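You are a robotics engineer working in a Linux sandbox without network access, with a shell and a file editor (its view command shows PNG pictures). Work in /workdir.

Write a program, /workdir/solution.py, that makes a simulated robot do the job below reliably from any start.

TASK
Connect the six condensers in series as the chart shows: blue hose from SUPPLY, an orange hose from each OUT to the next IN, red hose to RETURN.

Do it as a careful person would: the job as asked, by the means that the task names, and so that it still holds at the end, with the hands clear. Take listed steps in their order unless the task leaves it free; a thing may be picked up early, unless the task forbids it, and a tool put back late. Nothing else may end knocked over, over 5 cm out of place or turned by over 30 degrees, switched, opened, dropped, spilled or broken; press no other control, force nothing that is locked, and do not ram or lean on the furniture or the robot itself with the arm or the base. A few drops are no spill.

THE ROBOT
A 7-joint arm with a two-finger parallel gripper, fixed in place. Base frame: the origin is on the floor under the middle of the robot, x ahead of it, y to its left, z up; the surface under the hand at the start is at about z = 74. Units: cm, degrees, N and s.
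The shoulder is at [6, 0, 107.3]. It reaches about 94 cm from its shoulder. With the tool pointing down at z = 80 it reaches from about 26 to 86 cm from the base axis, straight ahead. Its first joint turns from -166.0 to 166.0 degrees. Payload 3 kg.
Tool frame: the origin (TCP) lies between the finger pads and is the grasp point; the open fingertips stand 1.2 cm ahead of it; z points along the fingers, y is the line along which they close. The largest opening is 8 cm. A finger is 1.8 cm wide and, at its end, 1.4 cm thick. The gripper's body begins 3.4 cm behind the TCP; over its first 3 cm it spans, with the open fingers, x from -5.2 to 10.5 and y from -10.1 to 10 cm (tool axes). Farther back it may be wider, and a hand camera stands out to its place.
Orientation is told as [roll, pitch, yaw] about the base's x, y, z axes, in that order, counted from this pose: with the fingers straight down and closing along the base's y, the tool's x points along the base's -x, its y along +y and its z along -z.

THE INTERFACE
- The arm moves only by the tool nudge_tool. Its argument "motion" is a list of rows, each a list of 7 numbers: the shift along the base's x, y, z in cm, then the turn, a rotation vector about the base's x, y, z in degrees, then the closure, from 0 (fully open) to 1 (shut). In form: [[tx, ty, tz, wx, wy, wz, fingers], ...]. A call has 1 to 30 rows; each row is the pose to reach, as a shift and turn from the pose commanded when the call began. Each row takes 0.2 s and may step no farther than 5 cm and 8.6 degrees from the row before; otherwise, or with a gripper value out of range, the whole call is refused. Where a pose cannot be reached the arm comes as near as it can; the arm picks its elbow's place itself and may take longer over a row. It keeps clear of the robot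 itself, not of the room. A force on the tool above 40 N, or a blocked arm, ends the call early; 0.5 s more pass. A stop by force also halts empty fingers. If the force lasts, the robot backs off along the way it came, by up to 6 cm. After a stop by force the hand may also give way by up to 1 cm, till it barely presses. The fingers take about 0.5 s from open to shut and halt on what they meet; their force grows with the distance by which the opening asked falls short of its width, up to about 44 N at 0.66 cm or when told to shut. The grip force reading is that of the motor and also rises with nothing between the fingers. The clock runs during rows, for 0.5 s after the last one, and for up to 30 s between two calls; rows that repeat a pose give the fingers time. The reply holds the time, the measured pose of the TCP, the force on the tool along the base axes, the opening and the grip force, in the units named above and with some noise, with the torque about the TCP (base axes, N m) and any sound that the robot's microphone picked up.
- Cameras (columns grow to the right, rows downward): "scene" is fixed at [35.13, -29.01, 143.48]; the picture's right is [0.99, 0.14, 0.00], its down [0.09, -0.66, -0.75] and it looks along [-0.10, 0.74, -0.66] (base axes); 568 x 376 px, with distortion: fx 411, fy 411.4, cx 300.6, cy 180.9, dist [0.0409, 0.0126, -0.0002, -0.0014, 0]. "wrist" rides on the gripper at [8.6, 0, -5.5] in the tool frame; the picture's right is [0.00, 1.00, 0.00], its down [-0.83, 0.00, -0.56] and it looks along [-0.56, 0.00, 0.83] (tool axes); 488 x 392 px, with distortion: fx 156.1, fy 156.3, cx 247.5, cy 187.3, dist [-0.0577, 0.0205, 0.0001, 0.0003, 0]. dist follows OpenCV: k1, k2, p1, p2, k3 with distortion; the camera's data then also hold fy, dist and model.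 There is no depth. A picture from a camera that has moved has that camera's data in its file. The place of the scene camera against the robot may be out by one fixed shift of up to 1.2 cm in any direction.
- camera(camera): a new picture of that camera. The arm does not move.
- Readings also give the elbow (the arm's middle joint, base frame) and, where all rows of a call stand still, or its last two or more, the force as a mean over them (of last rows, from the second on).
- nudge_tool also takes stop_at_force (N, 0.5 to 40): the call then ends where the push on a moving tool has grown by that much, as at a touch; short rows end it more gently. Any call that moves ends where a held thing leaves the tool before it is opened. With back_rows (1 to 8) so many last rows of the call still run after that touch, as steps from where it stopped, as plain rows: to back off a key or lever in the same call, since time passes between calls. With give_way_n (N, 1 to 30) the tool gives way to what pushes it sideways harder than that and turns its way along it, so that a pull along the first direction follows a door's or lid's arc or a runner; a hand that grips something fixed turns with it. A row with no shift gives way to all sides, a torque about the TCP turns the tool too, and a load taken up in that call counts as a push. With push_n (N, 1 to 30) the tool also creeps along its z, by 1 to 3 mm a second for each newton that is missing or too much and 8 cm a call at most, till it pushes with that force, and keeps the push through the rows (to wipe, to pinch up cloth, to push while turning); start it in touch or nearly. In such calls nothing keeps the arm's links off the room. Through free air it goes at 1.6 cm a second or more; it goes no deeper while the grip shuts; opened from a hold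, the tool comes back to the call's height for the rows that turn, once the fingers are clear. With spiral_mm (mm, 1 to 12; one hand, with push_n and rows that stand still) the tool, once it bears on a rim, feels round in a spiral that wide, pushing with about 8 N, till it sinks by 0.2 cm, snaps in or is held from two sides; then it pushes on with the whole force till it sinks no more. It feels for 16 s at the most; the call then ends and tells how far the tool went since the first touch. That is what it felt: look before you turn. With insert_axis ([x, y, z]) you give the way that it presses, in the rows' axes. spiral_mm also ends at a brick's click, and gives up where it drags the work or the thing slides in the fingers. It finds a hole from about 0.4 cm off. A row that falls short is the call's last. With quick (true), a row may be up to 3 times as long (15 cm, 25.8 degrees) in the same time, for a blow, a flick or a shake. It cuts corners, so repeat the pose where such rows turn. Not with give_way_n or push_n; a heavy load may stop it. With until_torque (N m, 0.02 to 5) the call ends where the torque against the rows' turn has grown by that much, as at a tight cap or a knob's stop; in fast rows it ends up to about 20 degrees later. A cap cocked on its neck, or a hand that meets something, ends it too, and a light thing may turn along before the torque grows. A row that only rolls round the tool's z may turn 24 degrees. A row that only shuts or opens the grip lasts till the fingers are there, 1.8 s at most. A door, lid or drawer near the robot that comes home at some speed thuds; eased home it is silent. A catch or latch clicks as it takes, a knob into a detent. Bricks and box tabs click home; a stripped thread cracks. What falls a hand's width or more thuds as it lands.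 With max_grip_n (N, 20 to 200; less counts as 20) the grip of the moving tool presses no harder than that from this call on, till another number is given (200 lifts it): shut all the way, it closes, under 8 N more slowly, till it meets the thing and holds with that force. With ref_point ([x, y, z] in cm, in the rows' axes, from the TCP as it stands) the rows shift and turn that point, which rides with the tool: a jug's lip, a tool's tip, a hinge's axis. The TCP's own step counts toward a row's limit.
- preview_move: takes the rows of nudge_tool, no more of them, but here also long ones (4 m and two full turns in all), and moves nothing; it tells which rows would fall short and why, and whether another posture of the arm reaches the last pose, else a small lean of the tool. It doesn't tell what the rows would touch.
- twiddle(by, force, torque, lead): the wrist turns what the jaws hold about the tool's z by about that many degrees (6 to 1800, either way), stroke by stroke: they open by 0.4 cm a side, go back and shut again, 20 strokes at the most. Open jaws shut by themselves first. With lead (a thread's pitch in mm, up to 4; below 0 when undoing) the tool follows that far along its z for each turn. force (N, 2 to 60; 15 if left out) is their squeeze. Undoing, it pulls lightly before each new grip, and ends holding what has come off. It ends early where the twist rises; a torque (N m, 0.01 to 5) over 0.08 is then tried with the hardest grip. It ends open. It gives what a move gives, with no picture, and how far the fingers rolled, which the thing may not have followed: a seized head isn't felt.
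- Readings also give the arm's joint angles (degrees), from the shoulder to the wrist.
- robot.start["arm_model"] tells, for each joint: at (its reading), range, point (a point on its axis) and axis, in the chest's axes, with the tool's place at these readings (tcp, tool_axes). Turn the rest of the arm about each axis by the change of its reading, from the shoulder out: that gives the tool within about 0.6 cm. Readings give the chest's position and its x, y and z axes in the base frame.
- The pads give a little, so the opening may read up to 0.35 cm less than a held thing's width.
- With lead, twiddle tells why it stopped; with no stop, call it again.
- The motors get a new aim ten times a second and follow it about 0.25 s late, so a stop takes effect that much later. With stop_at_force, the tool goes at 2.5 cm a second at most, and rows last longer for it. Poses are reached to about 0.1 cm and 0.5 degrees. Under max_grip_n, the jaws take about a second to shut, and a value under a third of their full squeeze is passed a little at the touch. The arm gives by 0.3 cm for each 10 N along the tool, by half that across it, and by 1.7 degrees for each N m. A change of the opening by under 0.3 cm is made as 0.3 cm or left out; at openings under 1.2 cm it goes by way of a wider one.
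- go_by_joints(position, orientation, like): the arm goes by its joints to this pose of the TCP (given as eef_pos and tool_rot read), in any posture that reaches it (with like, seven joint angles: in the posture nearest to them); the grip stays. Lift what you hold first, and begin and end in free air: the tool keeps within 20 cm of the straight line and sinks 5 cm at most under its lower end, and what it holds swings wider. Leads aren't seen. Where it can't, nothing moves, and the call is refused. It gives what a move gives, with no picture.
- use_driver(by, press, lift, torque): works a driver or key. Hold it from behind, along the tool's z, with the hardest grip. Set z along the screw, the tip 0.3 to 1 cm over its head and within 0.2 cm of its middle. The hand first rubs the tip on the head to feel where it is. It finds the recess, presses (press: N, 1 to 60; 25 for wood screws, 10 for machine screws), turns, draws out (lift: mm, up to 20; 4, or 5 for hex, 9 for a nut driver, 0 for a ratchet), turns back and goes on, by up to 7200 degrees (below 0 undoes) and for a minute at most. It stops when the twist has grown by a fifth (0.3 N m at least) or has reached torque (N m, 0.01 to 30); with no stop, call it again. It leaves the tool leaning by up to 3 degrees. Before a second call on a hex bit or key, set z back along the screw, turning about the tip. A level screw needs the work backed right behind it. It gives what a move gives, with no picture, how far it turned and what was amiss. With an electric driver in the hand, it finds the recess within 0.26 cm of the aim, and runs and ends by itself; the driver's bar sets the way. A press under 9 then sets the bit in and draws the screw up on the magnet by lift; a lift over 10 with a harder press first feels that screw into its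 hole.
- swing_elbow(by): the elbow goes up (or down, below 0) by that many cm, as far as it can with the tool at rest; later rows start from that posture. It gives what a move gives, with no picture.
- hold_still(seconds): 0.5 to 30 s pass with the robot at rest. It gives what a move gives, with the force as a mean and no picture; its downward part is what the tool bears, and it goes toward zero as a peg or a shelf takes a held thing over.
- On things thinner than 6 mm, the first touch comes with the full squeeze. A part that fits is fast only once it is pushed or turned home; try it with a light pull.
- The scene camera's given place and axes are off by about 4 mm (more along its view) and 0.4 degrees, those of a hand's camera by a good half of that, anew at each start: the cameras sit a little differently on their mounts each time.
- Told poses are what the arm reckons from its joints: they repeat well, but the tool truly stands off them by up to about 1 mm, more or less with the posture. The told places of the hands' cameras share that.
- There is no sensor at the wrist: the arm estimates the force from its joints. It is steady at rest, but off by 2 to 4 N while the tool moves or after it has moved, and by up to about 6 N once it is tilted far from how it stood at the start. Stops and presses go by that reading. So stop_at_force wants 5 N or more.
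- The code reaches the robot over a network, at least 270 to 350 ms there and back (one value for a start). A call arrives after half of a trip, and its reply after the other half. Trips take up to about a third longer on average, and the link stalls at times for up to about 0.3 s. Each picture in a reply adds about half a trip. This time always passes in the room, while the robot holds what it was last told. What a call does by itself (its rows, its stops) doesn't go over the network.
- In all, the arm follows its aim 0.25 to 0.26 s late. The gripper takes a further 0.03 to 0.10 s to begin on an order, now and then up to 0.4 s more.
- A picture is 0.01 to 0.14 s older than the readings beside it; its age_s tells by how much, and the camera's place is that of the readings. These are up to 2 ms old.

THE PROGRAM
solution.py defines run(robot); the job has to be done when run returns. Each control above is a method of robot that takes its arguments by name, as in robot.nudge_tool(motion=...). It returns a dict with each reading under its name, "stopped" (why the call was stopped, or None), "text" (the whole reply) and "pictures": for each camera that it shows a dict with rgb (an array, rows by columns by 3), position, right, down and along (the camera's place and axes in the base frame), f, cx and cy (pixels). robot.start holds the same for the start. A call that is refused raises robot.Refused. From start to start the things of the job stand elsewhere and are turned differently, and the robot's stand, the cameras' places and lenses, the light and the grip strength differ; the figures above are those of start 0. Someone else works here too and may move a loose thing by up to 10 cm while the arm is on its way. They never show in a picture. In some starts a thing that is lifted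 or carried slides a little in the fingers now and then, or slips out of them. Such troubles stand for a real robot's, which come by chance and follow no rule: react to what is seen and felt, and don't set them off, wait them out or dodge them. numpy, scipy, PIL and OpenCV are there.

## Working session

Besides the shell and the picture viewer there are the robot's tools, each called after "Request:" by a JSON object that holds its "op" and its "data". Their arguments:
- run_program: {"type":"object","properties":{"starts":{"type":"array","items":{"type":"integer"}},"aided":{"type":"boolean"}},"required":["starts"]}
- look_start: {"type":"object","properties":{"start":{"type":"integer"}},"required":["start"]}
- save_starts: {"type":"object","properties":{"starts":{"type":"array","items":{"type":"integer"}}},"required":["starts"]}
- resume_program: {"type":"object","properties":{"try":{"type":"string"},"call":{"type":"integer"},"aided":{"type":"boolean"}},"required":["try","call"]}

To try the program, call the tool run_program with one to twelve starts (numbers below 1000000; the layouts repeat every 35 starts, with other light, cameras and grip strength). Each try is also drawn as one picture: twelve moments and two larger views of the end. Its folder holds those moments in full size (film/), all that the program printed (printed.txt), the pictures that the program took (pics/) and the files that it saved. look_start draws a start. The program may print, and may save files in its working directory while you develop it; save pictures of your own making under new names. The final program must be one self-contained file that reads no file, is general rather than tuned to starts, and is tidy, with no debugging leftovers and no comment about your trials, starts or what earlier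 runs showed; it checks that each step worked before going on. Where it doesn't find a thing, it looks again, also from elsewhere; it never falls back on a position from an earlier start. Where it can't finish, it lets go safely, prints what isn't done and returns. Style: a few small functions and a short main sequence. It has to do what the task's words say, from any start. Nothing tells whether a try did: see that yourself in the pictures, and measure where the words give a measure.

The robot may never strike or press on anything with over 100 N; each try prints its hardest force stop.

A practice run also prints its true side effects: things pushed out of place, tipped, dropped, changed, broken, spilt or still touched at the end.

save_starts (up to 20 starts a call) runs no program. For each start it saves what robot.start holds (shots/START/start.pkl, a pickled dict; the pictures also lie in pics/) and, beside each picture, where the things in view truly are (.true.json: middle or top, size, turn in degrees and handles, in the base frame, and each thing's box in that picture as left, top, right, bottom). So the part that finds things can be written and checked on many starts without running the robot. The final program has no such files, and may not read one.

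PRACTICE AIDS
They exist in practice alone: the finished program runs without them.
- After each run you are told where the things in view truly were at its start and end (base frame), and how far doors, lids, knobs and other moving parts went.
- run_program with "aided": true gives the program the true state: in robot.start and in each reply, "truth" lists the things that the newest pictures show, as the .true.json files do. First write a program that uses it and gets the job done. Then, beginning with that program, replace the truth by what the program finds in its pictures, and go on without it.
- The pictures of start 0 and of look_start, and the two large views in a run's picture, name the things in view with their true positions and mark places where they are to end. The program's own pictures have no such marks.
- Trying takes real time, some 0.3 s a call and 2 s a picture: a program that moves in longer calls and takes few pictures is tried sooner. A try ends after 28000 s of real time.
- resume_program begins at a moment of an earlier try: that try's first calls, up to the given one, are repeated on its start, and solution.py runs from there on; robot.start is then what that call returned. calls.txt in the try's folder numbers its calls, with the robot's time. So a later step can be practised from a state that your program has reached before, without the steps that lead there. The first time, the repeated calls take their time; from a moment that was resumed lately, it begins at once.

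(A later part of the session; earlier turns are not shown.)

```bash
cd /workdir && cat src/a_core.py src/b_arm.py src/z_debug.py; cat mk.sh ed.py
```

```text
"""Connect six condensers in series: blue hose, five orange hoses, red hose."""
from collections import namedtuple
from contextlib import suppress
from itertools import combinations, product

import cv2
import numpy as np
from scipy.optimize import least_squares
from scipy.spatial import cKDTree
from scipy.spatial.transform import Rotation

UP = np.array([0.0, 0.0, 1.0])
TOOL_DOWN = np.diag([-1.0, 1.0, -1.0])
TABLE = 74.0
PORT_HEIGHT = 4.8
PORTS = np.array([0] + [4.7 + 7 * k + d for k in range(6) for d in (0, 3.2)] + [47.6])
PORT_NAMES = ["SUPPLY", *(f"{side} {k}" for k in range(1, 7) for side in ("IN", "OUT")), "RETURN"]
HOSE_LENGTH, STEP = 29.6, 0.78
LYING = 0.65 - PORT_HEIGHT
MANIFOLD = np.array([[-3, -3.1, -PORT_HEIGHT], [50.7, 2, 0]])
# Boxes that the hand keeps out of: manifold, table, base plate, condenser rack, chart, the neighbours' things.
SOLIDS = np.array([MANIFOLD, [[-99, -99, -99], [99, 99, -PORT_HEIGHT]], [[-3.5, -3.6, -9], [51.2, 12, -2.9]],
                   [[-3, 6, -9], [51, 14, 9.8]], [[-9, 16, -9], [60, 40, 35]],
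                   [[-99, -24, -9], [-13.5, 0, -0.6]], [[-99, -30, -9], [-21, 40, 6]], [[73, -12, -9], [99, 40, 12]]])
POSTS = np.array([[[-0.6, -0.3, 0], [48.2, 0.3, 2.5]]])
TILTS = [44, 48, 51, 54, 38, 32]
# Ways to come at a coupling under its own coil: turn about the vertical, tilts, hold behind its middle, forward slope.
STYLES = [(0, [62], 0.75, 0), (33, [56], 0.9, 0), (0, [48, 54], 0.65, 0.3), (-25, [62], 0.7, 0), (30, [48, 54], 0.5, 0), (20, [64], 0.6, 0.2)]
# Places at which to feel for a port, around the expected one.
POKES = np.array([(0, 0), (0, -0.3), (0, 0.3), (0.15, 0), (0, 0.6), (0, -0.6), (0, 0.9), (0, 1.2), (0, -0.9), (-0.3, 0)])
# What a pixel shows: a hose colour, white, anything but the hand, anything but the hand or an orange hose.
ORANGE, RED, BLUE, WHITE, CLEAR, UNCOVERED = range(6)
HUES = {ORANGE: (61, 17), RED: (4, 22), BLUE: (-124, 18)}

# Points on a coupling: distance from the sleeve's middle toward the tip, radius, degrees from the camera's side.
FACES = np.array([(s, 0.65, a) for s in (-0.75, 0, 0.75) for a in (-42, 0, 42)] + [(-1.55, 0.42, 0), (-2.3, 0.3, 0), (-2.8, 0, 0)])
SIDES = np.array([(s, r, a) for s, r in ((-0.8, 0.65), (-0.3, 0.65), (0.3, 0.65), (0.8, 0.65), (-1.55, 0.42), (1.6, 0.22), (-2.3, 0.3))
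                  for a in (-90, 90)])
RIMS = np.array([(s, 0.65, a) for s in (1.1, -1.1) for a in (-50, 50)] + [(-1.9, 0.3, 0)])
SLEEVE = np.array([(s, 0.62, a) for a in (-35, 0, 35) for s in np.linspace(-0.8, 0.8, 5)])
CUE_WEIGHTS = np.r_[[1] * 9, 2, 2, 1.5, [1] * 8, [0.5] * 6, [1.5] * 5]
# Its exact outline: flanks (distance, offset across), steps (the same, outer and inner radius), the round tip.
FLANKS = np.array([(s, side * r) for side in (-1, 1) for s, r in (
    (-1.7, 0.41), (-1.37, 0.46), (-0.8, 0.605), (-0.4, 0.605), (0.3, 0.605), (0.6, 0.605), (0.9, 0.605), (1.35, 0.27), (1.65, 0.27))])
STEPS = np.array([(s, side * x, outer, inner) for side in (-1, 1) for s, outer, inner, offsets in (
    (1.07, 0.605, 0.27, (0.08, 0.4, 0.5)), (-1.07, 0.605, 0.5, (0.11, 0.33, 0.54)), (-1.93, 0.37, 0.3, (0.07, 0.2))) for x in offsets])
TIP = np.array([(np.sin(a), np.cos(a)) for a in np.radians([-45, -15, 15, 45])])

Coupling = namedtuple("Coupling", "colour centre axis score")
Hose = namedtuple("Hose", "colour ends line")
Grasp = namedtuple("Grasp", "cost point frame way opening on_table")


def unit(v):
    v = np.asarray(v, float)
    return v / np.maximum(np.linalg.norm(v, axis=-1, keepdims=True), 1e-9)


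def ramp(x, zero, one):
    return np.clip((x - zero) / (one - zero), 0, 1)


def turn(axis, degrees):
    return Rotation.from_rotvec(unit(axis) * degrees, degrees=True).as_matrix()


def angle(a, b):
    return np.degrees(np.arccos(np.clip(np.sum(unit(a) * unit(b), -1), -1, 1)))


class Bench:
    """The manifold's frame: x along the ports from SUPPLY, y toward the condensers, z up from their faces."""

    def __init__(self, origin, yaw):
        self.origin, self.yaw, self.axes = np.array(origin, float), yaw, turn(UP, yaw)

    def to_base(self, points):
        return np.asarray(points) @ self.axes.T + self.origin

    def from_base(self, points):
        return (np.asarray(points) - self.origin) @ self.axes


class View:
    """A picture with its camera; `mount` corrects the told place, `bench` sets the frame."""

    def __init__(self, picture, bench=None, mount=np.zeros(6)):
        self.picture = picture
        self.rgb = cv2.GaussianBlur(picture["rgb"].astype(np.float32), (0, 0), 0.5)
        self.log = np.log(picture["rgb"].astype(np.float32) + 10)
        tint = self.log[:300] - self.log[:300].mean(2, keepdims=True)
        self.log -= np.median(tint.reshape(-1, 3), 0)
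        self.place(bench, mount)
        r, g, b = cv2.split(cv2.GaussianBlur(self.log, (0, 0), 0.5))
        hue, strength = np.degrees(np.arctan2(g - b, r - g)), np.hypot(g - b, r - g)
        paints = [ramp(strength, 0.2, 0.55) * ramp(abs(hue - mid), span, span - 7) for mid, span in HUES.values()]
        white = ramp(strength, 0.35, 0.15) * ramp(g - np.median(g[:300]), -0.7, -0.1)
        self.paint = np.dstack(paints + [white, np.ones_like(g), 1 - 0.85 * paints[ORANGE]]).astype(np.float32)

    def hide_hand(self, at, frame, gap):
        """Mark the part of the picture that the gripper covers."""
        clear = np.ones(self.log.shape[:2], np.uint8)
        parts = [[(x, y, z) for x in (-3, 2.7) for y in (-10, -5, 0, 5, 10) for z in (-3.4, -4)]]
        for side in (-1, 1):
            parts.append([(x, side * (gap / 2 + y), z) for x in (-1.05, 1.05)
                          for y, z in ((-0.1, 1.3), (1.5, 1.3), (0.3, -3.4), (2.9, -2), (2.9, -3.4))])
        for part in parts:
            cv2.fillConvexPoly(clear, cv2.convexHull(self.pixels(at + np.array(part) @ frame.T).astype(np.int32)), 0)
        self.paint *= clear[..., None]
        return self

    def place(self, bench, mount):
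        told = np.array([self.picture[k] for k in ("right", "down", "along")], float)
        self.axes = Rotation.from_rotvec(mount[3:], degrees=True).as_matrix() @ told
        self.eye = self.picture["position"] + mount[:3] @ told
        if bench is not None:
            self.axes, self.eye = self.axes @ bench.axes, bench.from_base(self.eye)
        return self

    def pixels(self, points):
        p = self.picture
        k1, k2, p1, p2, k3 = p.get("dist", np.zeros(5))
        c = ((points - self.eye) @ self.axes.T).astype(points.dtype)
        depth = np.maximum(c[..., 2], 0.3 * np.hypot(c[..., 0], c[..., 1]) + 1e-6)
        x, y = c[..., 0] / depth, c[..., 1] / depth
        r = x * x + y * y
        gain = 1 + r * (k1 + r * (k2 + r * k3))
        return np.stack([p["f"] * (x * gain + 2 * p1 * x * y + p2 * (r + 2 * x * x)) + p["cx"],
                         p.get("fy", p["f"]) * (y * gain + p1 * (r + 2 * y * y) + 2 * p2 * x * y) + p["cy"]], -1)

    def sample(self, image, points):
        """The image's values where the points show; zero outside the picture."""
        at = self.pixels(points).astype(np.float32).reshape(-1, 2)
        rows = np.pad(at, ((0, 1024 - len(at) % 1024), (0, 0))).reshape(-1, 1024, 2)
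        got = cv2.remap(image, rows, None, cv2.INTER_LINEAR)
        return got.reshape(-1, *image.shape[2:])[:len(at)].reshape(*points.shape[:-1], *image.shape[2:])


def plane(xs, ys, z):
    x, y = np.meshgrid(xs, ys)
    return np.dstack([x, y, np.full(x.shape, float(z))])


def find_manifold(pictures):
    """Rough frame of the blue bar with its seven red ports, or None."""
    cells = np.arange(-100, 100, 0.4)
    top = plane(cells, cells, TABLE + PORT_HEIGHT)
    blue = red = 0
    for view in map(View, pictures):
        r, g, b = cv2.split(view.log)
        bluish = view.sample(np.clip((b - r) / 0.5, 0, 1), top)
        warm = view.sample(r - g, top)
        spots = cv2.GaussianBlur(warm, (0, 0), 1.2) - cv2.GaussianBlur(warm, (0, 0), 4)
        blue, red = np.maximum(blue, bluish), red + np.clip(spots / 0.3, -1, 1) * cv2.blur(bluish, (11, 11))
    x, y = np.meshgrid(*[np.arange(-75, 76) * 0.4] * 2)
    best = (0.0, None)
    for yaw in np.arange(-180, 180, 1.5):
        along, back = turn(UP, yaw).T[:2]
        u, n = x * along[0] + y * along[1], x * back[0] + y * back[1]
        bar = (abs(u) < 26.8) & (abs(n + 0.6) < 2.5)
        rim = (abs(u) < 30) & (abs(n + 0.6) < 7) & ~bar
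        dots = np.hypot(abs(u[..., None] + PORTS[-1] / 2 - PORTS[[2, 4, 6, 8, 10, 12, 13]]).min(-1), n) < 0.6
        score = np.maximum(cv2.filter2D(blue, -1, bar / bar.sum() - rim / rim.sum()), 0)
        score *= cv2.filter2D(red, -1, dots / dots.sum()) * (top @ back > 30) * (np.hypot(*top.T[:2]).T < 95)
        at = np.unravel_index(score.argmax(), score.shape)
        if score[at] > best[0]:
            best = (score[at], Bench(top[at] - PORTS[-1] / 2 * along, yaw))
    note('manifold score', best[0])  # DEBUG
    return best[1] if best[0] > 0.05 else None


def spot_port(view, port, reach):
    """The pixel at which a port's ring shows, sought within `reach` of its expected place, or None."""
    step = 0.05
    ring = np.hypot(*np.meshgrid(*[np.arange(-27, 28) * step] * 2))
    pattern = (ring < 1.06) * (1.0 if port % 2 == 0 and port or port == 13 else 0.6)
    pattern[(ring > 0.92) & (ring < 1.06)], pattern[ring < 0.28] = 1.1, 0
    cells = np.arange(-27 - int(reach / step), 28 + int(reach / step)) * step
    patch = view.sample(view.picture["rgb"][..., 0].astype(np.float32), plane(PORTS[port] + cells, cells, 0))
    match = cv2.matchTemplate(patch, cv2.GaussianBlur(pattern.astype(np.float32), (0, 0), 1.6), cv2.TM_CCOEFF_NORMED)
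    i, j = np.unravel_index(match.argmax(), match.shape)
    if match[i, j] < 0.8 or patch.min() == 0 or not (0 < i < len(match) - 1 and 0 < j < len(match) - 1):
        return None
    peak = [(m[0] - m[2]) / (2 * (m[0] - 2 * m[1] + m[2]) - 1e-9) for m in (match[i, j - 1:j + 2], match[i - 1:i + 2, j])]
    return view.pixels(np.array([PORTS[port] + cells[j + 27] + peak[0] * step, cells[i + 27] + peak[1] * step, 0]))


def sightings(views, reach):
    """The free ports that show near where they are expected, as (view, place, pixel)."""
    spots = [(view, np.array([u, 0, 0]), spot_port(view, port, reach)) for view in views
             for port, u in enumerate(PORTS) if np.linalg.norm([u, 0, 0] - view.eye) < 30]
    return [spot for spot in spots if spot[2] is not None]


def realigned(views, bench):
    """The manifold's frame, moved along if the port rings show that the manifold has shifted."""
    seen = sightings(views, 1.5)
    if len(seen) < 5:
        return bench
    middle = np.mean([place[0] for _, place, _ in seen])

    def misfit(x):
        errors = [view.pixels(place + [x[0], x[1] + x[2] * (place[0] - middle), 0]) - pixel for view, place, pixel in seen]
        return np.r_[np.ravel(errors), 30 * x[2]]

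    fit = least_squares(misfit, np.zeros(3), loss="soft_l1", f_scale=0.5)
    along, back, slope = fit.x
    note('EV shift' if np.hypot(along, back) > 0.25 else 'shift', len(seen), f1([along, back, slope * 57]), f1(np.median(abs(fit.fun))))  # DEBUG
    if np.hypot(along, back) < 0.25 or np.median(abs(fit.fun)) > 0.5:
        return bench
    return Bench(bench.to_base([along, back - slope * middle, 0]), bench.yaw + np.degrees(slope))


def mirror_column(views, point):
    """The picture column, near that of a point between the fingers, about which the fingers are symmetric."""
    column, row = views[-1].pixels(point).astype(int)
    edges = np.min([abs(np.diff(view.log[row:row + 30, column - 50:column + 51, 1])) for view in views], 0)
    return column - 49.5 + sum(np.convolve(line, line) for line in edges).argmax() / 2


def calibrate(views, bench, pads):
    """Fit the manifold's frame and the wrist camera's true mount to the port rings, and to the place between the pads."""
    x = np.r_[bench.origin, bench.yaw, np.zeros(6)]
    column = mirror_column([view.place(None, x[4:]) for view in views], pads)
    for reach in (1.5, 0.6, 0.3):
        seen = sightings([view.place(Bench(x[:3], x[3]), x[4:]) for view in views], reach)
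        if len(seen) < 2 * len(views):
            return None

        def misfit(x):
            sideways = views[-1].place(None, x[4:]).pixels(pads)[0] - column
            for view in views:
                view.place(Bench(x[:3], x[3]), x[4:])
            return np.r_[np.ravel([view.pixels(place) - pixel for view, place, pixel in seen]), 1.2 * x[4:], 2 * sideways]

        x = least_squares(misfit, x, loss="soft_l1", f_scale=0.5).x
    note('calib', len(seen), x.round(3).tolist(), 'rms', np.sqrt(np.mean(misfit(x)[:-7] ** 2)).round(3), misfit(x)[-1].round(2))  # DEBUG
    return Bench(x[:3], x[3]), x[4:]


def hand_frame(pitch, yaw=0.0):
    """Tool axes in the bench frame, camera on the robot's side; pitch > 0 points the fingers away from the robot."""
    return turn(UP, yaw) @ turn([1, 0, 0], pitch) @ np.array([[0.0, -1, 0], [-1, 0, 0], [0, 0, -1]])


def between(start, stops, step, swivel):
    """Poses from the start through the stops (points or (point, frame) pairs), at most these cm and degrees apart."""
    path = [start]
    for stop in stops:
        (p0, r0), (p1, r1) = path[-1], stop if isinstance(stop, tuple) else (stop, path[-1][1])
        spin = Rotation.from_matrix(r1 @ r0.T).as_rotvec()
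        count = int(max(np.linalg.norm(p1 - p0) / step, np.degrees(np.linalg.norm(spin)) / swivel)) + 1
        path += [(p0 + (p1 - p0) * s, Rotation.from_rotvec(spin * s).as_matrix() @ r0) for s in np.arange(1, count + 1) / count]
    return path[1:]


class Joints:
    """The arm's kinematics in the base frame; `swing` is how far the elbow stands out to the left of straight up."""

    def __init__(self, start):
        model, chest = start["arm_model"], np.array(start["chest position"])
        self.axes, self.points, self.zero = np.array(model["axis"]), model["point"] + chest, np.array(model["at"])
        self.tcp, self.tool, self.limits = model["tcp"] + chest, np.transpose(model["tool_axes"]), np.transpose(model["range"])

    def pose(self, angles):
        """The tool's place and axes, and the swing."""
        spin, shift, points = np.eye(3), np.zeros(3), []
        for axis, point, by in zip(self.axes, self.points, np.radians(angles - self.zero)):
            points.append(spin @ point + shift)
            spin = spin @ cv2.Rodrigues(axis * by)[0]
            shift = points[-1] - spin @ point
        (x, y, z), upper = unit(points[5] - points[1]), points[3] - points[1]
        swing = np.arctan2(upper @ [-y, x, 0], upper @ [-x * z, -y * z, 1 - z * z])
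        return spin @ self.tcp + shift, spin @ self.tool, np.degrees(swing)

    def solve(self, point, frame, swing):
        """The joint angles for a pose."""
        def miss(angles):
            at, axes, out = self.pose(angles)
            return np.r_[at - point, 30 * cv2.Rodrigues(axes @ frame.T)[0][:, 0], 0.2 * (out - swing)]

        bearing, heading = np.degrees(np.arctan2([point[1], -frame[1, 1]], [point[0] - self.points[0, 0], -frame[0, 1]]))
        side = swing / 60
        guess = [bearing + 70 * side, 55 * abs(side), -75 * side, 125, 60 * side, 70, bearing - heading - 90 - 42 * side]
        return np.clip(least_squares(miss, guess, method="lm", max_nfev=120).x, *self.limits)


class Arm:
    """The robot, driven in the bench frame."""

    def __init__(self, robot):
        self.robot, self.bench, self.mount, self.reply = robot, Bench([0, 0, 0], 0), np.zeros(6), robot.start
        self.opening, self.held, self.aim, self.clicks, self.pops = robot.start["finger_gap"], None, None, 0, 0
        self.joints = Joints(robot.start)

    @property
    def swing(self):
        """Where the elbow belongs: well out to one side, so that the wrist can tilt far enough over all the ports."""
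        x, y, _ = self.bench.to_base([24, -14, 0])
        return 63 if y < 0.52 * x else -63

    @property
    def at(self):
        return self.bench.from_base(self.reply["eef_pos"])

    @property
    def frame(self):
        return self.bench.axes.T @ Rotation.from_euler("xyz", self.reply["tool_rot"], degrees=True).as_matrix() @ TOOL_DOWN

    @property
    def gap(self):
        return self.reply["finger_gap"]

    def rows(self, start, poses):
        grip = float(np.clip(1 - self.opening / 8, 0, 1))
        return [[*map(float, self.bench.axes @ (p - start[0])),
                 *map(float, self.bench.axes @ Rotation.from_matrix(r @ start[1].T).as_rotvec(degrees=True)), grip] for p, r in poses]

    def go(self, *stops, opening=None, step=3.5, swivel=7.5, rest=0, **options):
        """Move through stops, each a point or a (point, frame) pair; True if the hand got there."""
        self.opening = self.opening if opening is None else opening
        path, self.aim = [self.aim or (self.at, self.frame)], None
        path += between(path[0], stops or [self.at], step, swivel)
        path += path[-1:] * rest
        for first in range(0, len(path) - 1, 30):
            poses = path[first + 1:first + 31]
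            self.reply = self.robot.nudge_tool(motion=self.rows(path[first], poses), **options)
            self.listen(self.reply)
            trace(self, poses[-1])  # DEBUG
            if self.reply["stopped"] or np.linalg.norm(self.at - poses[-1][0]) > 1.5 or angle(self.frame.T, poses[-1][1].T).max() > 6:
                return False
        return True

    def press(self, point, frame):
        """Aim slowly at a pose that something may be in the way of; False if the push became too hard."""
        free = self.go((point, frame), step=0.13, rest=2)
        self.aim = (point, frame) if free else None
        return free

    def grip(self):
        """Shut the fingers gently, and squeeze only if what they meet is as wide as a coupling; True if it is."""
        self.go(opening=0, max_grip_n=20)
        if 0.9 < self.gap < 1.45:
            self.go(max_grip_n=200)
        return 0.9 < self.gap < 1.35

    def listen(self, reply):
        """Count the clicks of couplings that go home and the pops of those that come out."""
        self.clicks += str(reply.get("heard")).count("snap")
        self.pops += str(reply.get("heard")).count("pop")

    def reaches(self, point, frame):
        reply = self.robot.preview_move(motion=self.rows((self.at, self.frame), [(point, frame)]))
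        note('short', reply['text'][:190]) if "would fall short" in reply else None  # DEBUG
        return "would fall short" not in reply or "another posture of the arm reaches" in reply["text"]

    def set_elbow(self, point, frame, swing):
        """Go to a pose nearby by the joints, with the elbow swung out this far."""
        place, axes = self.bench.to_base(point), self.bench.axes @ frame
        turned = Rotation.from_matrix(axes @ TOOL_DOWN).as_euler("xyz", degrees=True)
        with suppress(self.robot.Refused):
            self.reply = self.robot.go_by_joints(position=place.tolist(), orientation=turned.tolist(),
                                                 like=self.joints.solve(place, axes, swing).tolist())
            self.listen(self.reply)
        note('EV J%d>%d' % (swing, self.joints.pose(self.reply["joint angles"])[2]))  # DEBUG
        trace(self, (point, frame))  # DEBUG

    def cross(self, *stops, **options):
        """Move through free air in legs, and put the elbow back whenever it has strayed; False if something was in the way."""
        for pose in between((self.at, self.frame), stops, 22, 60):
            arrived = self.go(pose, **options)
            if self.reply["stopped"]:
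                return False
            off = self.joints.pose(self.reply["joint angles"])[2] - self.swing
            if not arrived or abs(off) > 22:
                for rest in np.linspace(off, 0, int(abs(off) / 35) + 2)[1:]:
                    self.set_elbow(*pose, self.swing + rest)
        return True

    def travel(self, point, frame, **options):
        """Go to a pose by way of the free air in front of the manifold; True if the hand got there."""
        point = np.array(point, float)
        lane = [np.array([p[0], min(p[1], -13), max(p[2], 12)]) for p in (self.at, point)]
        if np.linalg.norm(point - self.at) > 12 or angle(frame[:, 2], self.frame[:, 2]) > 40:
            self.cross(lane[0], (lane[1], frame), **options)
        return self.go((point, frame), **options)

    def look(self, hide_hand=True):
        shot = self.robot.camera(camera="wrist")
        self.listen(shot)
        keep(self, shot)  # DEBUG
        view = View(shot["pictures"]["wrist"], self.bench, self.mount)
        return view.hide_hand(self.at, self.frame, self.gap) if hide_hand else view

    def look_from(self, point, frame):
        self.cross((np.array(point, float), frame), rest=1)
        return self.look()

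    def tour(self, stations):
        """Views from these poses; the bench frame follows the manifold if they show that it has shifted."""
        self.travel(*stations[0], opening=1.3)
        views = [self.look_from(*station) for station in stations]
        self.bench = realigned(views, self.bench)
        return [view.place(self.bench, self.mount) for view in views]


import pickle, time
LOG = []
def f1(v, k=2): return np.round(np.asarray(v, float), k).tolist()
def note(*a):
    with open('trace.txt', 'a') as f:
        print('#', *a, file=f)
def trace(arm, goal):
    r = arm.reply; e = np.linalg.norm(arm.at - goal[0]); a = np.degrees(Rotation.from_matrix(arm.frame @ goal[1].T).magnitude())
    force = np.array(r.get("mean force", r["wrist_force"])) @ arm.bench.axes
    with open('trace.txt', 'a') as f:
        print('t', r['time_s'], f1(arm.at), 'e %.2f %.1f' % (e, a), 'F', np.round(force).astype(int).tolist(), 'g', r['finger_gap'], round(r['grasp_force']), 'q', np.round(r['joint angles']).astype(int).tolist(), r.get('heard') or '', r['stopped'] or '', file=f)
def keep(arm, shot):
    p = shot['pictures']['wrist']
    LOG.append(dict(position=np.array(p['position']), truth=shot.get('truth'), origin=arm.bench.origin, yaw=arm.bench.yaw, mount=arm.mount, at=arm.at, frame=arm.frame, gap=arm.reply['finger_gap'], t=arm.reply['time_s']))
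    pickle.dump(LOG, open('log.pkl', 'wb'))
    note('pic', len(LOG) - 1, 'wall %d' % (time.time() - T0))
    if time.time() - T0 > CAP:
        raise TimeoutError
def hardness(hose):
    mid = np.mean([e.centre for e in hose.ends], 0)
    return HARD * np.linalg.norm(hose.line - mid, axis=1).max()
T0, CAP, HARD = time.time(), 5800, 0
_run = run
def run(robot):
    try:
        _run(robot)
    except TimeoutError:
        print('cap')
cat src/[a-y]_*.py src/z_debug.py > solution.py && python3 -c "import solution"
def sub(path, pairs):
    s=open(path).read()
    for a,b in pairs:
        assert s.count(a)==1,(path,a,s.count(a))
        s=s.replace(a,b)
    open(path,'w').write(s)
def block(path, start, end, new):
    s=open(path).read()
    i=s.index(start); j=s.index(end,i+1) if end else len(s)
    open(path,'w').write(s[:i]+new+s[j:])
```

```bash
cd /workdir && cat src/c_see.py
```

```text
def directions(count):
    """Unit vectors spread evenly over the sphere."""
    k = np.arange(count) + 0.5
    z, spin = 1 - 2 * k / count, k * np.pi * (3 - 5 ** 0.5)
    return np.c_[np.sqrt(1 - z * z) * np.cos(spin), np.sqrt(1 - z * z) * np.sin(spin), z]


def behind_manifold(points, eye):
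    """Whether the manifold's body hides the points from the eye."""
    ends = (MANIFOLD[:, None] + [[[0.1]], [[-0.1]]] - eye) / (points.reshape(-1, 3) - eye + 1e-9)
    enter, leave = ends.min(0).max(1), ends.max(0).min(1)
    return ((enter < leave) & (enter < 1) & (leave > 0)).reshape(points.shape[:-1])


def hose_likeness(views, colour, points):
    """0..1: how well the points show the hose's colour in all views that see them."""
    total = seen = 0
    for view in views:
        paint = view.sample(view.paint[..., [colour, CLEAR if colour == ORANGE else UNCOVERED]], points)
        weight = paint[..., 1] * ~behind_manifold(points, view.eye)
        total, seen = total + weight * np.log(0.08 + 0.92 * paint[..., 0]), seen + weight
    return np.exp((total + np.log(0.1) * np.maximum(2 - seen, 0)) / np.maximum(seen, 2))


def coupling_score(views, colour, centres, axes, blur):
    """0..1: how well couplings at these poses match the views, by their colours and outlines."""
    total = seen = 0
    for view in views:
        sight = unit(view.eye - centres)
        facing = np.sum(sight * axes, 1, keepdims=True)
        across = unit(np.cross(axes, sight))
        toward, upward = np.cross(across, axes), np.cross(sight, across)

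        def at(rows, flip=1):
            s, r, a = rows[:, 0], rows[:, 1], np.radians(rows[:, 2])
            return (centres[:, None] + s[:, None] * axes[:, None] + (r * np.sin(a))[:, None] * across[:, None]
                    + (r * np.cos(a) * flip)[..., None] * toward[:, None])

        def contrast(points, normal):
            step = view.sample(view.log, points + blur * normal[:, None]) - view.sample(view.log, points - blur * normal[:, None])
            return np.tanh(np.linalg.norm(step, axis=-1) / 0.7)

        paint = view.sample(view.paint, at(FACES))
        sleeve = paint[:, :9, WHITE if colour == ORANGE else colour]
        side, rim = contrast(at(SIDES), across), contrast(at(RIMS, np.where(facing * RIMS[:, 0] > 0, -1, 1)), upward)
        cues = np.c_[sleeve, 1 - paint[:, 9, :3].sum(1).clip(0, 1), paint[:, 10:, colour], side, rim]
        rough = view.sample(view.log, at(SLEEVE)).reshape(-1, 3, 5, 3).std(2).mean((1, 2))
        match = np.log(0.05 + 0.95 * cues) @ CUE_WEIGHTS / CUE_WEIGHTS.sum() - 0.5 / blur * np.clip(rough - 0.03, 0, 0.2)
        weight = paint[..., CLEAR if colour == ORANGE else UNCOVERED].min(1) * ~behind_manifold(centres, view.eye)
        weight *= (1.05 - facing[:, 0] ** 2) * np.minimum(20 / np.linalg.norm(view.eye - centres, axis=1), 2) ** 2
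        total, seen = total + weight * match, seen + weight
    return np.exp((total + np.log(0.1) * 0.1) / (seen + 0.1))


def outline_score(views, centres, axes, blur):
    """How sharp the views' edges are along the outlines of couplings at these poses; `blur` is in pixels."""
    total = seen = 0
    for view in views:
        sight = view.eye - centres
        distance = np.linalg.norm(sight, axis=1)
        across = unit(np.cross(axes, sight))
        toward, upward = np.cross(across, axes), unit(np.cross(sight, across))
        s, x, outer, inner = STEPS.T
        shown = (np.sum(sight * axes, 1, keepdims=True) - s) * s > 0
        front = np.sqrt(outer ** 2 - x ** 2)
        depth = np.where(shown, np.where(abs(x) < inner, np.sqrt(abs(inner ** 2 - x ** 2)), -front), front)
        tip = TIP[:, :1] * across[:, None] + TIP[:, 1:] * upward[:, None]
        plane_axes = np.stack([axes, across], 1)
        points = centres[:, None] + np.concatenate([FLANKS @ plane_axes, STEPS[:, :2] @ plane_axes + depth[..., None] * toward[:, None],
                                                    1.75 * axes[:, None] + 0.27 * tip], 1)
        normals = np.concatenate([across[:, None].repeat(len(FLANKS), 1), upward[:, None].repeat(len(STEPS), 1), tip], 1)
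        normals *= (blur * distance / view.picture["f"])[:, None, None]
        edges = np.linalg.norm(view.sample(view.rgb, points + normals) - view.sample(view.rgb, points - normals), axis=-1)
        middle = centres.mean(0, keepdims=True)
        weight = view.sample(view.paint, middle + [[-1.5], [0], [1.5]] * axes.mean(0))[:, CLEAR].min() * ~behind_manifold(middle, view.eye)[0]
        weight /= distance.mean() ** 2
        total, seen = total + weight * np.log1p(edges / 15).mean(1), seen + weight
    return total / (seen + 1e-9)


def nearest(views, point):
    """The views that show the point, without those from much farther off."""
    ranges = np.array([np.linalg.norm(view.eye - point) + 1000 * (view.sample(view.paint, point[None])[0, CLEAR] == 0) for view in views])
    return [view for view, far in zip(views, ranges) if far <= max(1.7 * ranges.min(), min(np.sort(ranges)[:4][-1], 40))]


def climb(score, guess, freedom, rounds):
    """The best-scoring pose near the guess; each row of `freedom` is a likely change of its centre and axis."""
    random = np.random.default_rng(0)
    mean, cov = np.zeros(len(freedom)), np.eye(len(freedom))
    for k in range(rounds):
        tries = random.multivariate_normal(mean, cov, 200)
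        poses = np.r_[guess.centre, guess.axis] + tries @ freedom
        scores = score(poses[:, :3], unit(poses[:, 3:]), k)
        best = tries[np.argsort(scores)[-24:]]
        mean, cov = best.mean(0), 0.25 * cov + 0.9 * np.cov(best.T)
    return Coupling(guess.colour, guess.centre + mean @ freedom[:, :3], unit(guess.axis + mean @ freedom[:, 3:]), scores.max())


def fit_coupling(views, guess, freedom=np.diag([0.3, 0.3, 0.3, 0.15, 0.15, 0.15])):
    """The pose near the guess that matches a coupling's colours best."""
    views = nearest(views, guess.centre)
    return climb(lambda centres, axes, _: coupling_score(views, guess.colour, centres, axes, 0.15), guess, freedom, 9)


def refine(views, guess, freedom=np.diag([0.15, 0.15, 0.15, 0.1, 0.1, 0.1])):
    """The pose near the guess at which the outline fits best."""
    views = nearest(views, guess.centre)
    best = climb(lambda centres, axes, k: outline_score(views, centres, axes, max(0.8, 2 - 0.4 * k)), guess, freedom, 14)
    return best._replace(score=guess.score)


def hose_cells(views, colour, low, high, likeness):
    """The points of a grid within a box at which the views show a hose of this colour."""
    grid = np.stack(np.meshgrid(*[np.arange(a, b, 0.35, dtype=np.float32) for a, b in zip(low, high)]), -1).reshape(-1, 3)
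    grid = grid[sum(view.sample(view.paint[..., colour].copy(), grid) for view in views) > 1]
    return grid[hose_likeness(views, colour, grid) > likeness]


def find_couplings(views, colour, low, high, known=(), ways=directions(120), plain=True):
    """The couplings within a box that point along one of `ways`, but for the known ones; if `plain`, where a hose plainly ends."""
    ends = hose_cells(views, colour, low, high, 0.4 if plain else 0.25)
    ends, axes = np.repeat(ends, len(ways), 0), np.tile(ways.astype(np.float32), (len(ends), 1))
    for offset, wanted in ((-1.0, True), (0.75, False)) if plain else ():
        keep = (hose_likeness(views, colour, ends + offset * axes) > 0.35) == wanted
        ends, axes = ends[keep], axes[keep]
    centres = ends + 2.2 * axes
    keep = (room_clearance(centres, SOLIDS[:3]) > 0.2) & (hose_likeness(views, WHITE if colour == ORANGE else colour, centres) > 0.35)
    centres, axes = centres[keep], axes[keep]
    score = coupling_score(views, colour, centres, axes, 0.28)
    found = list(known)
    for _ in range(30):
        for end in found:
            score[(np.linalg.norm(centres - end.centre, axis=1) < 1.25) & (axes @ end.axis > 0)] = 0
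        if score.max(initial=0) < 0.18:
            break
        k = score.argmax()
        end = fit_coupling(views, Coupling(colour, centres[k], axes[k], 0))
        note('found', colour, f1(end.centre, 1), f1(end.axis, 1), f1(end.score)) if end.score > 0.42 else None  # DEBUG
        score[np.linalg.norm(centres - centres[k], axis=1) < 0.9] = 0
        if end.score > 0.48:
            found.append(refine(views, end))
    found.sort(key=lambda c: -c.score)
    return [c for k, c in enumerate(found) if c.score < 1 and all(np.linalg.norm(c.centre - o.centre) > 1.15 for o in found[:k])]


def find_strands(views, colour, low, high, known):
    """Stretches of hose within a box and away from the known points, as couplings that lie along them."""
    points, ways = hose_cells(views, colour, low, high, 0.6), directions(120)[60:]
    points = points[cKDTree(np.vstack([known, 999 * UP])).query(points)[0] > 1.6]
    fit = np.mean([hose_likeness(views, colour, points[:, None] + along * ways) for along in np.arange(-2, 2.1, 0.8)], 0)
    strands = []
    for k in np.argsort(-fit.max(1, initial=0)):
        if fit[k].max() > 0.6 and all(np.linalg.norm(points[k] - strand.centre) > 1.5 for strand in strands):
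            strands.append(Coupling(colour, points[k].astype(float), ways[fit[k].argmax()], fit[k].max()))
    return strands[:25]


def follow_hose(views, start, length):
    """Beam search along the hose from a coupling: the likeliest centre lines of this length and their scores."""
    bends = directions(300)[:30]
    lines, ways, scores = (start.centre - 1.9 * start.axis)[None, None], -start.axis[None], np.zeros(1)
    for _ in range(round(length / STEP)):
        side = unit(np.cross(ways, [0.31, 0.12, 0.94]))
        turned = (bends @ np.stack([side, np.cross(ways, side), ways], 1)).reshape(-1, 3)
        parent = np.repeat(np.arange(len(ways)), len(bends))
        points = lines[parent, -1] + STEP * turned
        total = scores[parent] + np.log(hose_likeness(views, start.colour, points)) - 3 * (1 - np.tile(bends[:, 2], len(ways)))
        total -= 3 * (points[:, 2] < -PORT_HEIGHT) + 3 * (np.linalg.norm(lines[parent, :-6] - points[:, None], axis=2) < 0.45).any(1)
        order = np.argsort(-total)
        cells = np.round(np.c_[points / 0.45, turned / 0.6])[order].astype(int) @ 1000 ** np.arange(6)
        keep = order[np.sort(np.unique(cells, return_index=True)[1])[:200]]
        lines, ways, scores = np.concatenate([lines[parent[keep]], points[keep, None]], 1), turned[keep], total[keep]
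    return lines, scores


def meet(one, other):
    """How well two traced halves of a hose meet (0 is perfect, below that worse), and their joint centre line."""
    (a, score_a), (b, score_b) = one, other
    miss = np.linalg.norm(a[:, None, -1] - b[:, -1], axis=2)
    kink = 1 + unit(a[:, -1] - a[:, -2]) @ unit(b[:, -1] - b[:, -2]).T
    fit = score_a[:, None] + score_b - 2 * miss ** 2 - 8 * kink
    m, n = np.unravel_index(fit.argmax(), fit.shape)
    return fit[m, n] * STEP / HOSE_LENGTH, np.vstack([a[m], b[n, ::-1]])


def join_ends(views, ends):
    """Hoses from couplings of one colour: two ends belong together where their halves of the hose meet."""
    halves = [follow_hose(views, end, HOSE_LENGTH / 2) for end in ends]
    pairs = [(*meet(halves[i], halves[j]), i, j) for i, j in combinations(range(len(ends)), 2)]
    hoses, single = [], set(range(len(ends)))
    for fit, line, i, j in sorted(pairs, key=lambda p: -p[0]):
        near = np.linalg.norm(ends[i].centre - ends[j].centre) < 6.5
        if (fit > (-2.5 if near else -1.0) or ends[i].colour != ORANGE) and {i, j} <= single:
            hoses.append(Hose(ends[i].colour, [ends[i], ends[j]], line))
            single -= {i, j}
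            note('pair', f1(ends[i].centre, 1), f1(ends[j].centre, 1), f1(fit))  # DEBUG
    return hoses + [Hose(ends[i].colour, [ends[i]], follow_hose(views, ends[i], HOSE_LENGTH)[0][0]) for i in single]


def hanging_hose(views, fixed, posts):
    """The hose in port `fixed` with the coupling that is likeliest its free end; without ends if none is seen."""
    first, u = seated(fixed), PORTS[fixed]
    half, ranked = follow_hose(views, first, HOSE_LENGTH / 2), [(0, Hose(first.colour, [], []))]
    downward, others = np.split(directions(120)[::-1], [40])
    searches = (views, downward, True), (views, downward, False), (views, others, True), (views[:2], downward, False), (views[2:4], downward, False)
    for some, ways, plain in searches:
        for end in find_couplings(some, first.colour, [u - 12, -12, -4.7], [u + 13, 6, 7], posts, ways, plain):
            hanging = end.axis[2] < -0.55 and -3.7 < end.centre[2] < 4 and end.centre[1] > -8
            if end.score > (0.5 if hanging and some is views else 0.6) and min(np.linalg.norm(end.centre - post.centre) for post in posts) > 1.3:
                fit, line = meet(half, follow_hose(views, end, HOSE_LENGTH / 2))
                note('candidate', f1(end.centre - [u, 0, 0], 1), f1(end.axis, 1), f1(end.score), f1(fit), hanging or fit > -0.7)  # DEBUG
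                if hanging or fit > -0.7:
                    ranked.append((end.score + 0.03 * max(fit, -3), Hose(end.colour, [end], line)))
        if any(end.score > 0.58 for _, hose in ranked for end in hose.ends):
            break
    return max(ranked, key=lambda item: item[0])[1]


def look_closer(view, views, target, way):
    """The coupling's pose with a close view added; None if it lay on the open table and is no longer there."""
    slack = np.eye(3) - 0.7 * np.outer(way, way)
    near = fit_coupling([view], target, np.kron(np.diag([0.15, 0.05]), slack))
    seen = refine([view, *views], target)
    note('close', f1(target.centre), f1(target.axis), '->', f1(seen.centre), f1(seen.axis), f1(near.centre), f1(near.score))  # DEBUG
    if near.score < min(target.score - 0.2, 0.6):
        return target if target.centre[1] > -12 else None
    return seen if np.linalg.norm(near.centre - seen.centre) < 0.5 else near


def in_hand(views, at, frame, held, trust):
    """The held coupling's pose in the tool frame, as the views show it; `trust` weighs the pose believed so far."""
    for view in views:
        view.eye, view.axes = views[-1].eye, views[-1].axes
    guess, side = held._replace(centre=at + frame @ held.centre, axis=frame @ held.axis), frame[:, 1]
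    normal = np.cross(side, guess.axis)

    def score(centres, axes, k):
        off = centres - guess.centre
        surprise = np.log1p(np.c_[off @ guess.axis / 0.3, off @ normal / 0.25, axes @ normal / 0.1] ** 2).sum(1) + (off @ side / 0.2) ** 2
        return (outline_score(views, centres, axes, max(0.8, 1.4 - 0.3 * k))
                + 0.7 * coupling_score(views, held.colour, centres, axes, 0.15) - trust * surprise)

    tries = np.array(list(product(np.arange(-1.2, 1.21, 0.1), np.arange(-0.6, 1.01, 0.2), np.radians(range(-20, 21, 5)))))
    centres, axes = guess.centre + tries[:, :2] @ [guess.axis, normal], unit(guess.axis + tries[:, 2:] * normal)
    k = score(centres, axes, 0).argmax()
    freedom = np.block([[np.array([0.12 * guess.axis, 0.2 * normal, 0.1 * side]), np.zeros((3, 3))], [np.zeros(3), 0.08 * normal]])
    best = climb(score, guess._replace(centre=centres[k], axis=axes[k]), freedom, 9)
    seen = held._replace(centre=(best.centre - at) @ frame, axis=best.axis @ frame)
    note('in hand', f1(held.centre), f1(held.axis), '->', f1(seen.centre), f1(pitch_of(seen)), len(views) + trust)  # DEBUG
    return seen


def seated(port):
    """The coupling that belongs in a port, as it stands when it has clicked home."""
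    return Coupling(BLUE if port < 2 else ORANGE if port < 12 else RED, np.array([PORTS[port], 0, 1.1]), -UP, 1)


def port_state(views, port):
    """True if a coupling is seen to sit all the way down in the port, False if not, None if the views don't tell."""
    views = nearest(views, seated(port).centre)
    fit = fit_coupling(views, seated(port), np.diag([0.06, 0.06, 0.35, 0.03, 0.03, 0]))
    fit = refine(views, fit, np.diag([0.06, 0.06, 0.15, 0.03, 0.03, 0]))
    off = fit.centre - seated(port).centre
    hole = any(spot_port(view, port, 0.3) is not None for view in views)
    note('seat', port, f1(off), hole, f1(fit.score))  # DEBUG
    if fit.score > (0.48 if hole else 0.42) and np.linalg.norm(off) < 0.3:
        return True
    return False if hole or fit.score > 0.55 and off[2] > 0.45 else None
```

```bash
cd /workdir && ls; cat tt.sh; ls -d */ | head -50; ls tries 2>/dev/null | tail -15; cat off.py; cat t45.py
```

```text
__pycache__
base.py
benches.pkl
cl.py
cq.py
ds.py
ds2.py
ds3.py
ds4.py
ds5.py
ds6.py
e1.py
e2.py
e26.py
e27.py
e28.py
e29.py
e3.py
e30.py
e4.py
e5.py
e6.py
e7.py
ed.py
ef.py
ef2.py
ef3.py
ef4.py
ef5.py
ev.sh
exp1.py
exp2.py
exp3.py
exp4.py
f2.py
f3.py
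fake.py
hoses.pkl
hv.py
ih.py
inhand.pkl
kin.py
lib.py
m1.py
m2.py
m3.py
m4.py
mk.sh
mkexp.py
off.py
ov.py
p.out
p1.out
p2.out
pb.py
pf.py
pics
ports.pkl
psets.pkl
pv.sh
runs
sheet.py
shots
sm.py
solution.py
sp.py
src
src_015
src_016
src_017
src_018
src_020
src_023
src_025
src_026
src_027
src_028
src_029
start0
sv.py
sv2.py
sw.py
sz.py
t1.py
t10.py
t11.py
t12.pkl
t12.py
t13.py
t14.py
t15.py
t16.py
t17.py
t18.py
t19.py
t2.py
t20.py
t21.py
t22.py
t23.py
t24.py
t25.py
t26.py
t27.py
t28.py
t29.py
t3.py
t30.py
t31.py
t32.py
t33.py
t34.py
t35.py
t36.py
t37.py
t38.py
t4.py
t40.pkl
t40.py
t41.py
t42.py
t43.pkl
t43.py
t44.py
t45.py
t5.py
t6.py
t7.py
t8.py
t9.py
tab.pkl
tr.sh
tt.sh
v
z.py
zc.py
zp.py
zq.py
#!/bin/sh
# tt.sh RUN START picfrom picto : trace between pictures
awk -v a=$3 -v b=$4 '/^# pic/{p=$3} p>=a && p<b' runs/$1_start$2/trace.txt | grep -v "^# found\|^# pair\|^# shift" | sed 's/ q \[[^]]*\]//; s/stopped in row \([0-9]*\): the force on the tool/STOP\1/' | cut -c1-${W:-140}
__pycache__/
pics/
runs/
shots/
src/
src_015/
src_016/
src_017/
src_018/
src_020/
src_023/
src_025/
src_026/
src_027/
src_028/
src_029/
start0/
v/
import sys,pickle,glob,os,time
from lib import load,save,grid
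for f in sorted(glob.glob('src/[a-y]_*.py')): exec(open(f).read())
def trace(*a): pass
def keep(*a): pass
def note(*a): pass
def f1(v, k=2): return np.round(np.asarray(v, float), k).tolist()
def getrun(d,idx=None):
    L=pickle.load(open(d+'/log.pkl','rb'))
    fs=sorted(glob.glob(d+'/pics/*wrist.png'),key=lambda f:int(os.path.basename(f).split('_')[0]))
    fs=fs[-len(L):] if len(fs)>len(L) else fs
    bench=Bench(L[-1]['origin'],L[-1]['yaw']); mount=L[-1]['mount']
    def view(i):
        b0=Bench(L[i]['origin'],L[i]['yaw'])
        v=View(load(fs[i]),bench,mount)
        v.hide_hand(bench.from_base(b0.to_base(L[i]['at'])),bench.axes.T@b0.axes@L[i]['frame'],L[i]['gap']) if hasattr(v,'hide_hand') else None
        return v
    return L,bench,view
def truths(L,bench,idx):
    out=[]
    for i in idx:
        col=None
        for t in L[i]['truth'] or []:
            if t['name']!='hose coupling': col=t['name'].split()[0]; continue
            c=bench.from_base(t['centre']); h=np.radians(t['yaw']-90); ti=np.radians(t['tilt'])
            d=np.array([np.cos(h)*np.sin(ti),np.sin(h)*np.sin(ti),np.cos(ti)])@bench.axes
            out=[o for o in out if np.linalg.norm(o[1]-c)>.5]+[(col,c,d)]
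    return out
from off import *
import types
h=Coupling(0,np.array([.27,0,.71]),unit([.7,0,.72]),1); print(overhang(h),-np.cross(h.axis,h.centre)[1])
for g,f in ((1.12,36),(1.18,35),(1.09,34)):
    o=as_felt(types.SimpleNamespace(gap=g,reply={'grasp_force':f}),h); print(g,f1(o.centre),f1(overhang(o)),firm(o,1.75),f1(tip_of(o)@o.axis))
for (d,pic,port,place,goal),hs in pickle.load(open('t43.pkl','rb')):
    H=[Hose(c,[Coupling(*e) for e in es],l) for c,es,l in hs]
    h=min(H,key=lambda h:np.linalg.norm(hose_balls([h])[:,:3]-place,axis=1).min()); end=min(h.ends,key=lambda e:np.linalg.norm(e.centre-place))
    O=[o for o in H if o is not h]
    sp,sh=free_place(h,end,O,[],port); P=(hose_balls([h])[:,:3]-end.centre)@sp.T+end.centre+sh
    print(d[5:],pic,f1(sh,1),f1(P[:,1].min(),1),in_the_way(P,port),f1(hurdle(h,sh,O),1),hurdle(h,sh,[]))
```

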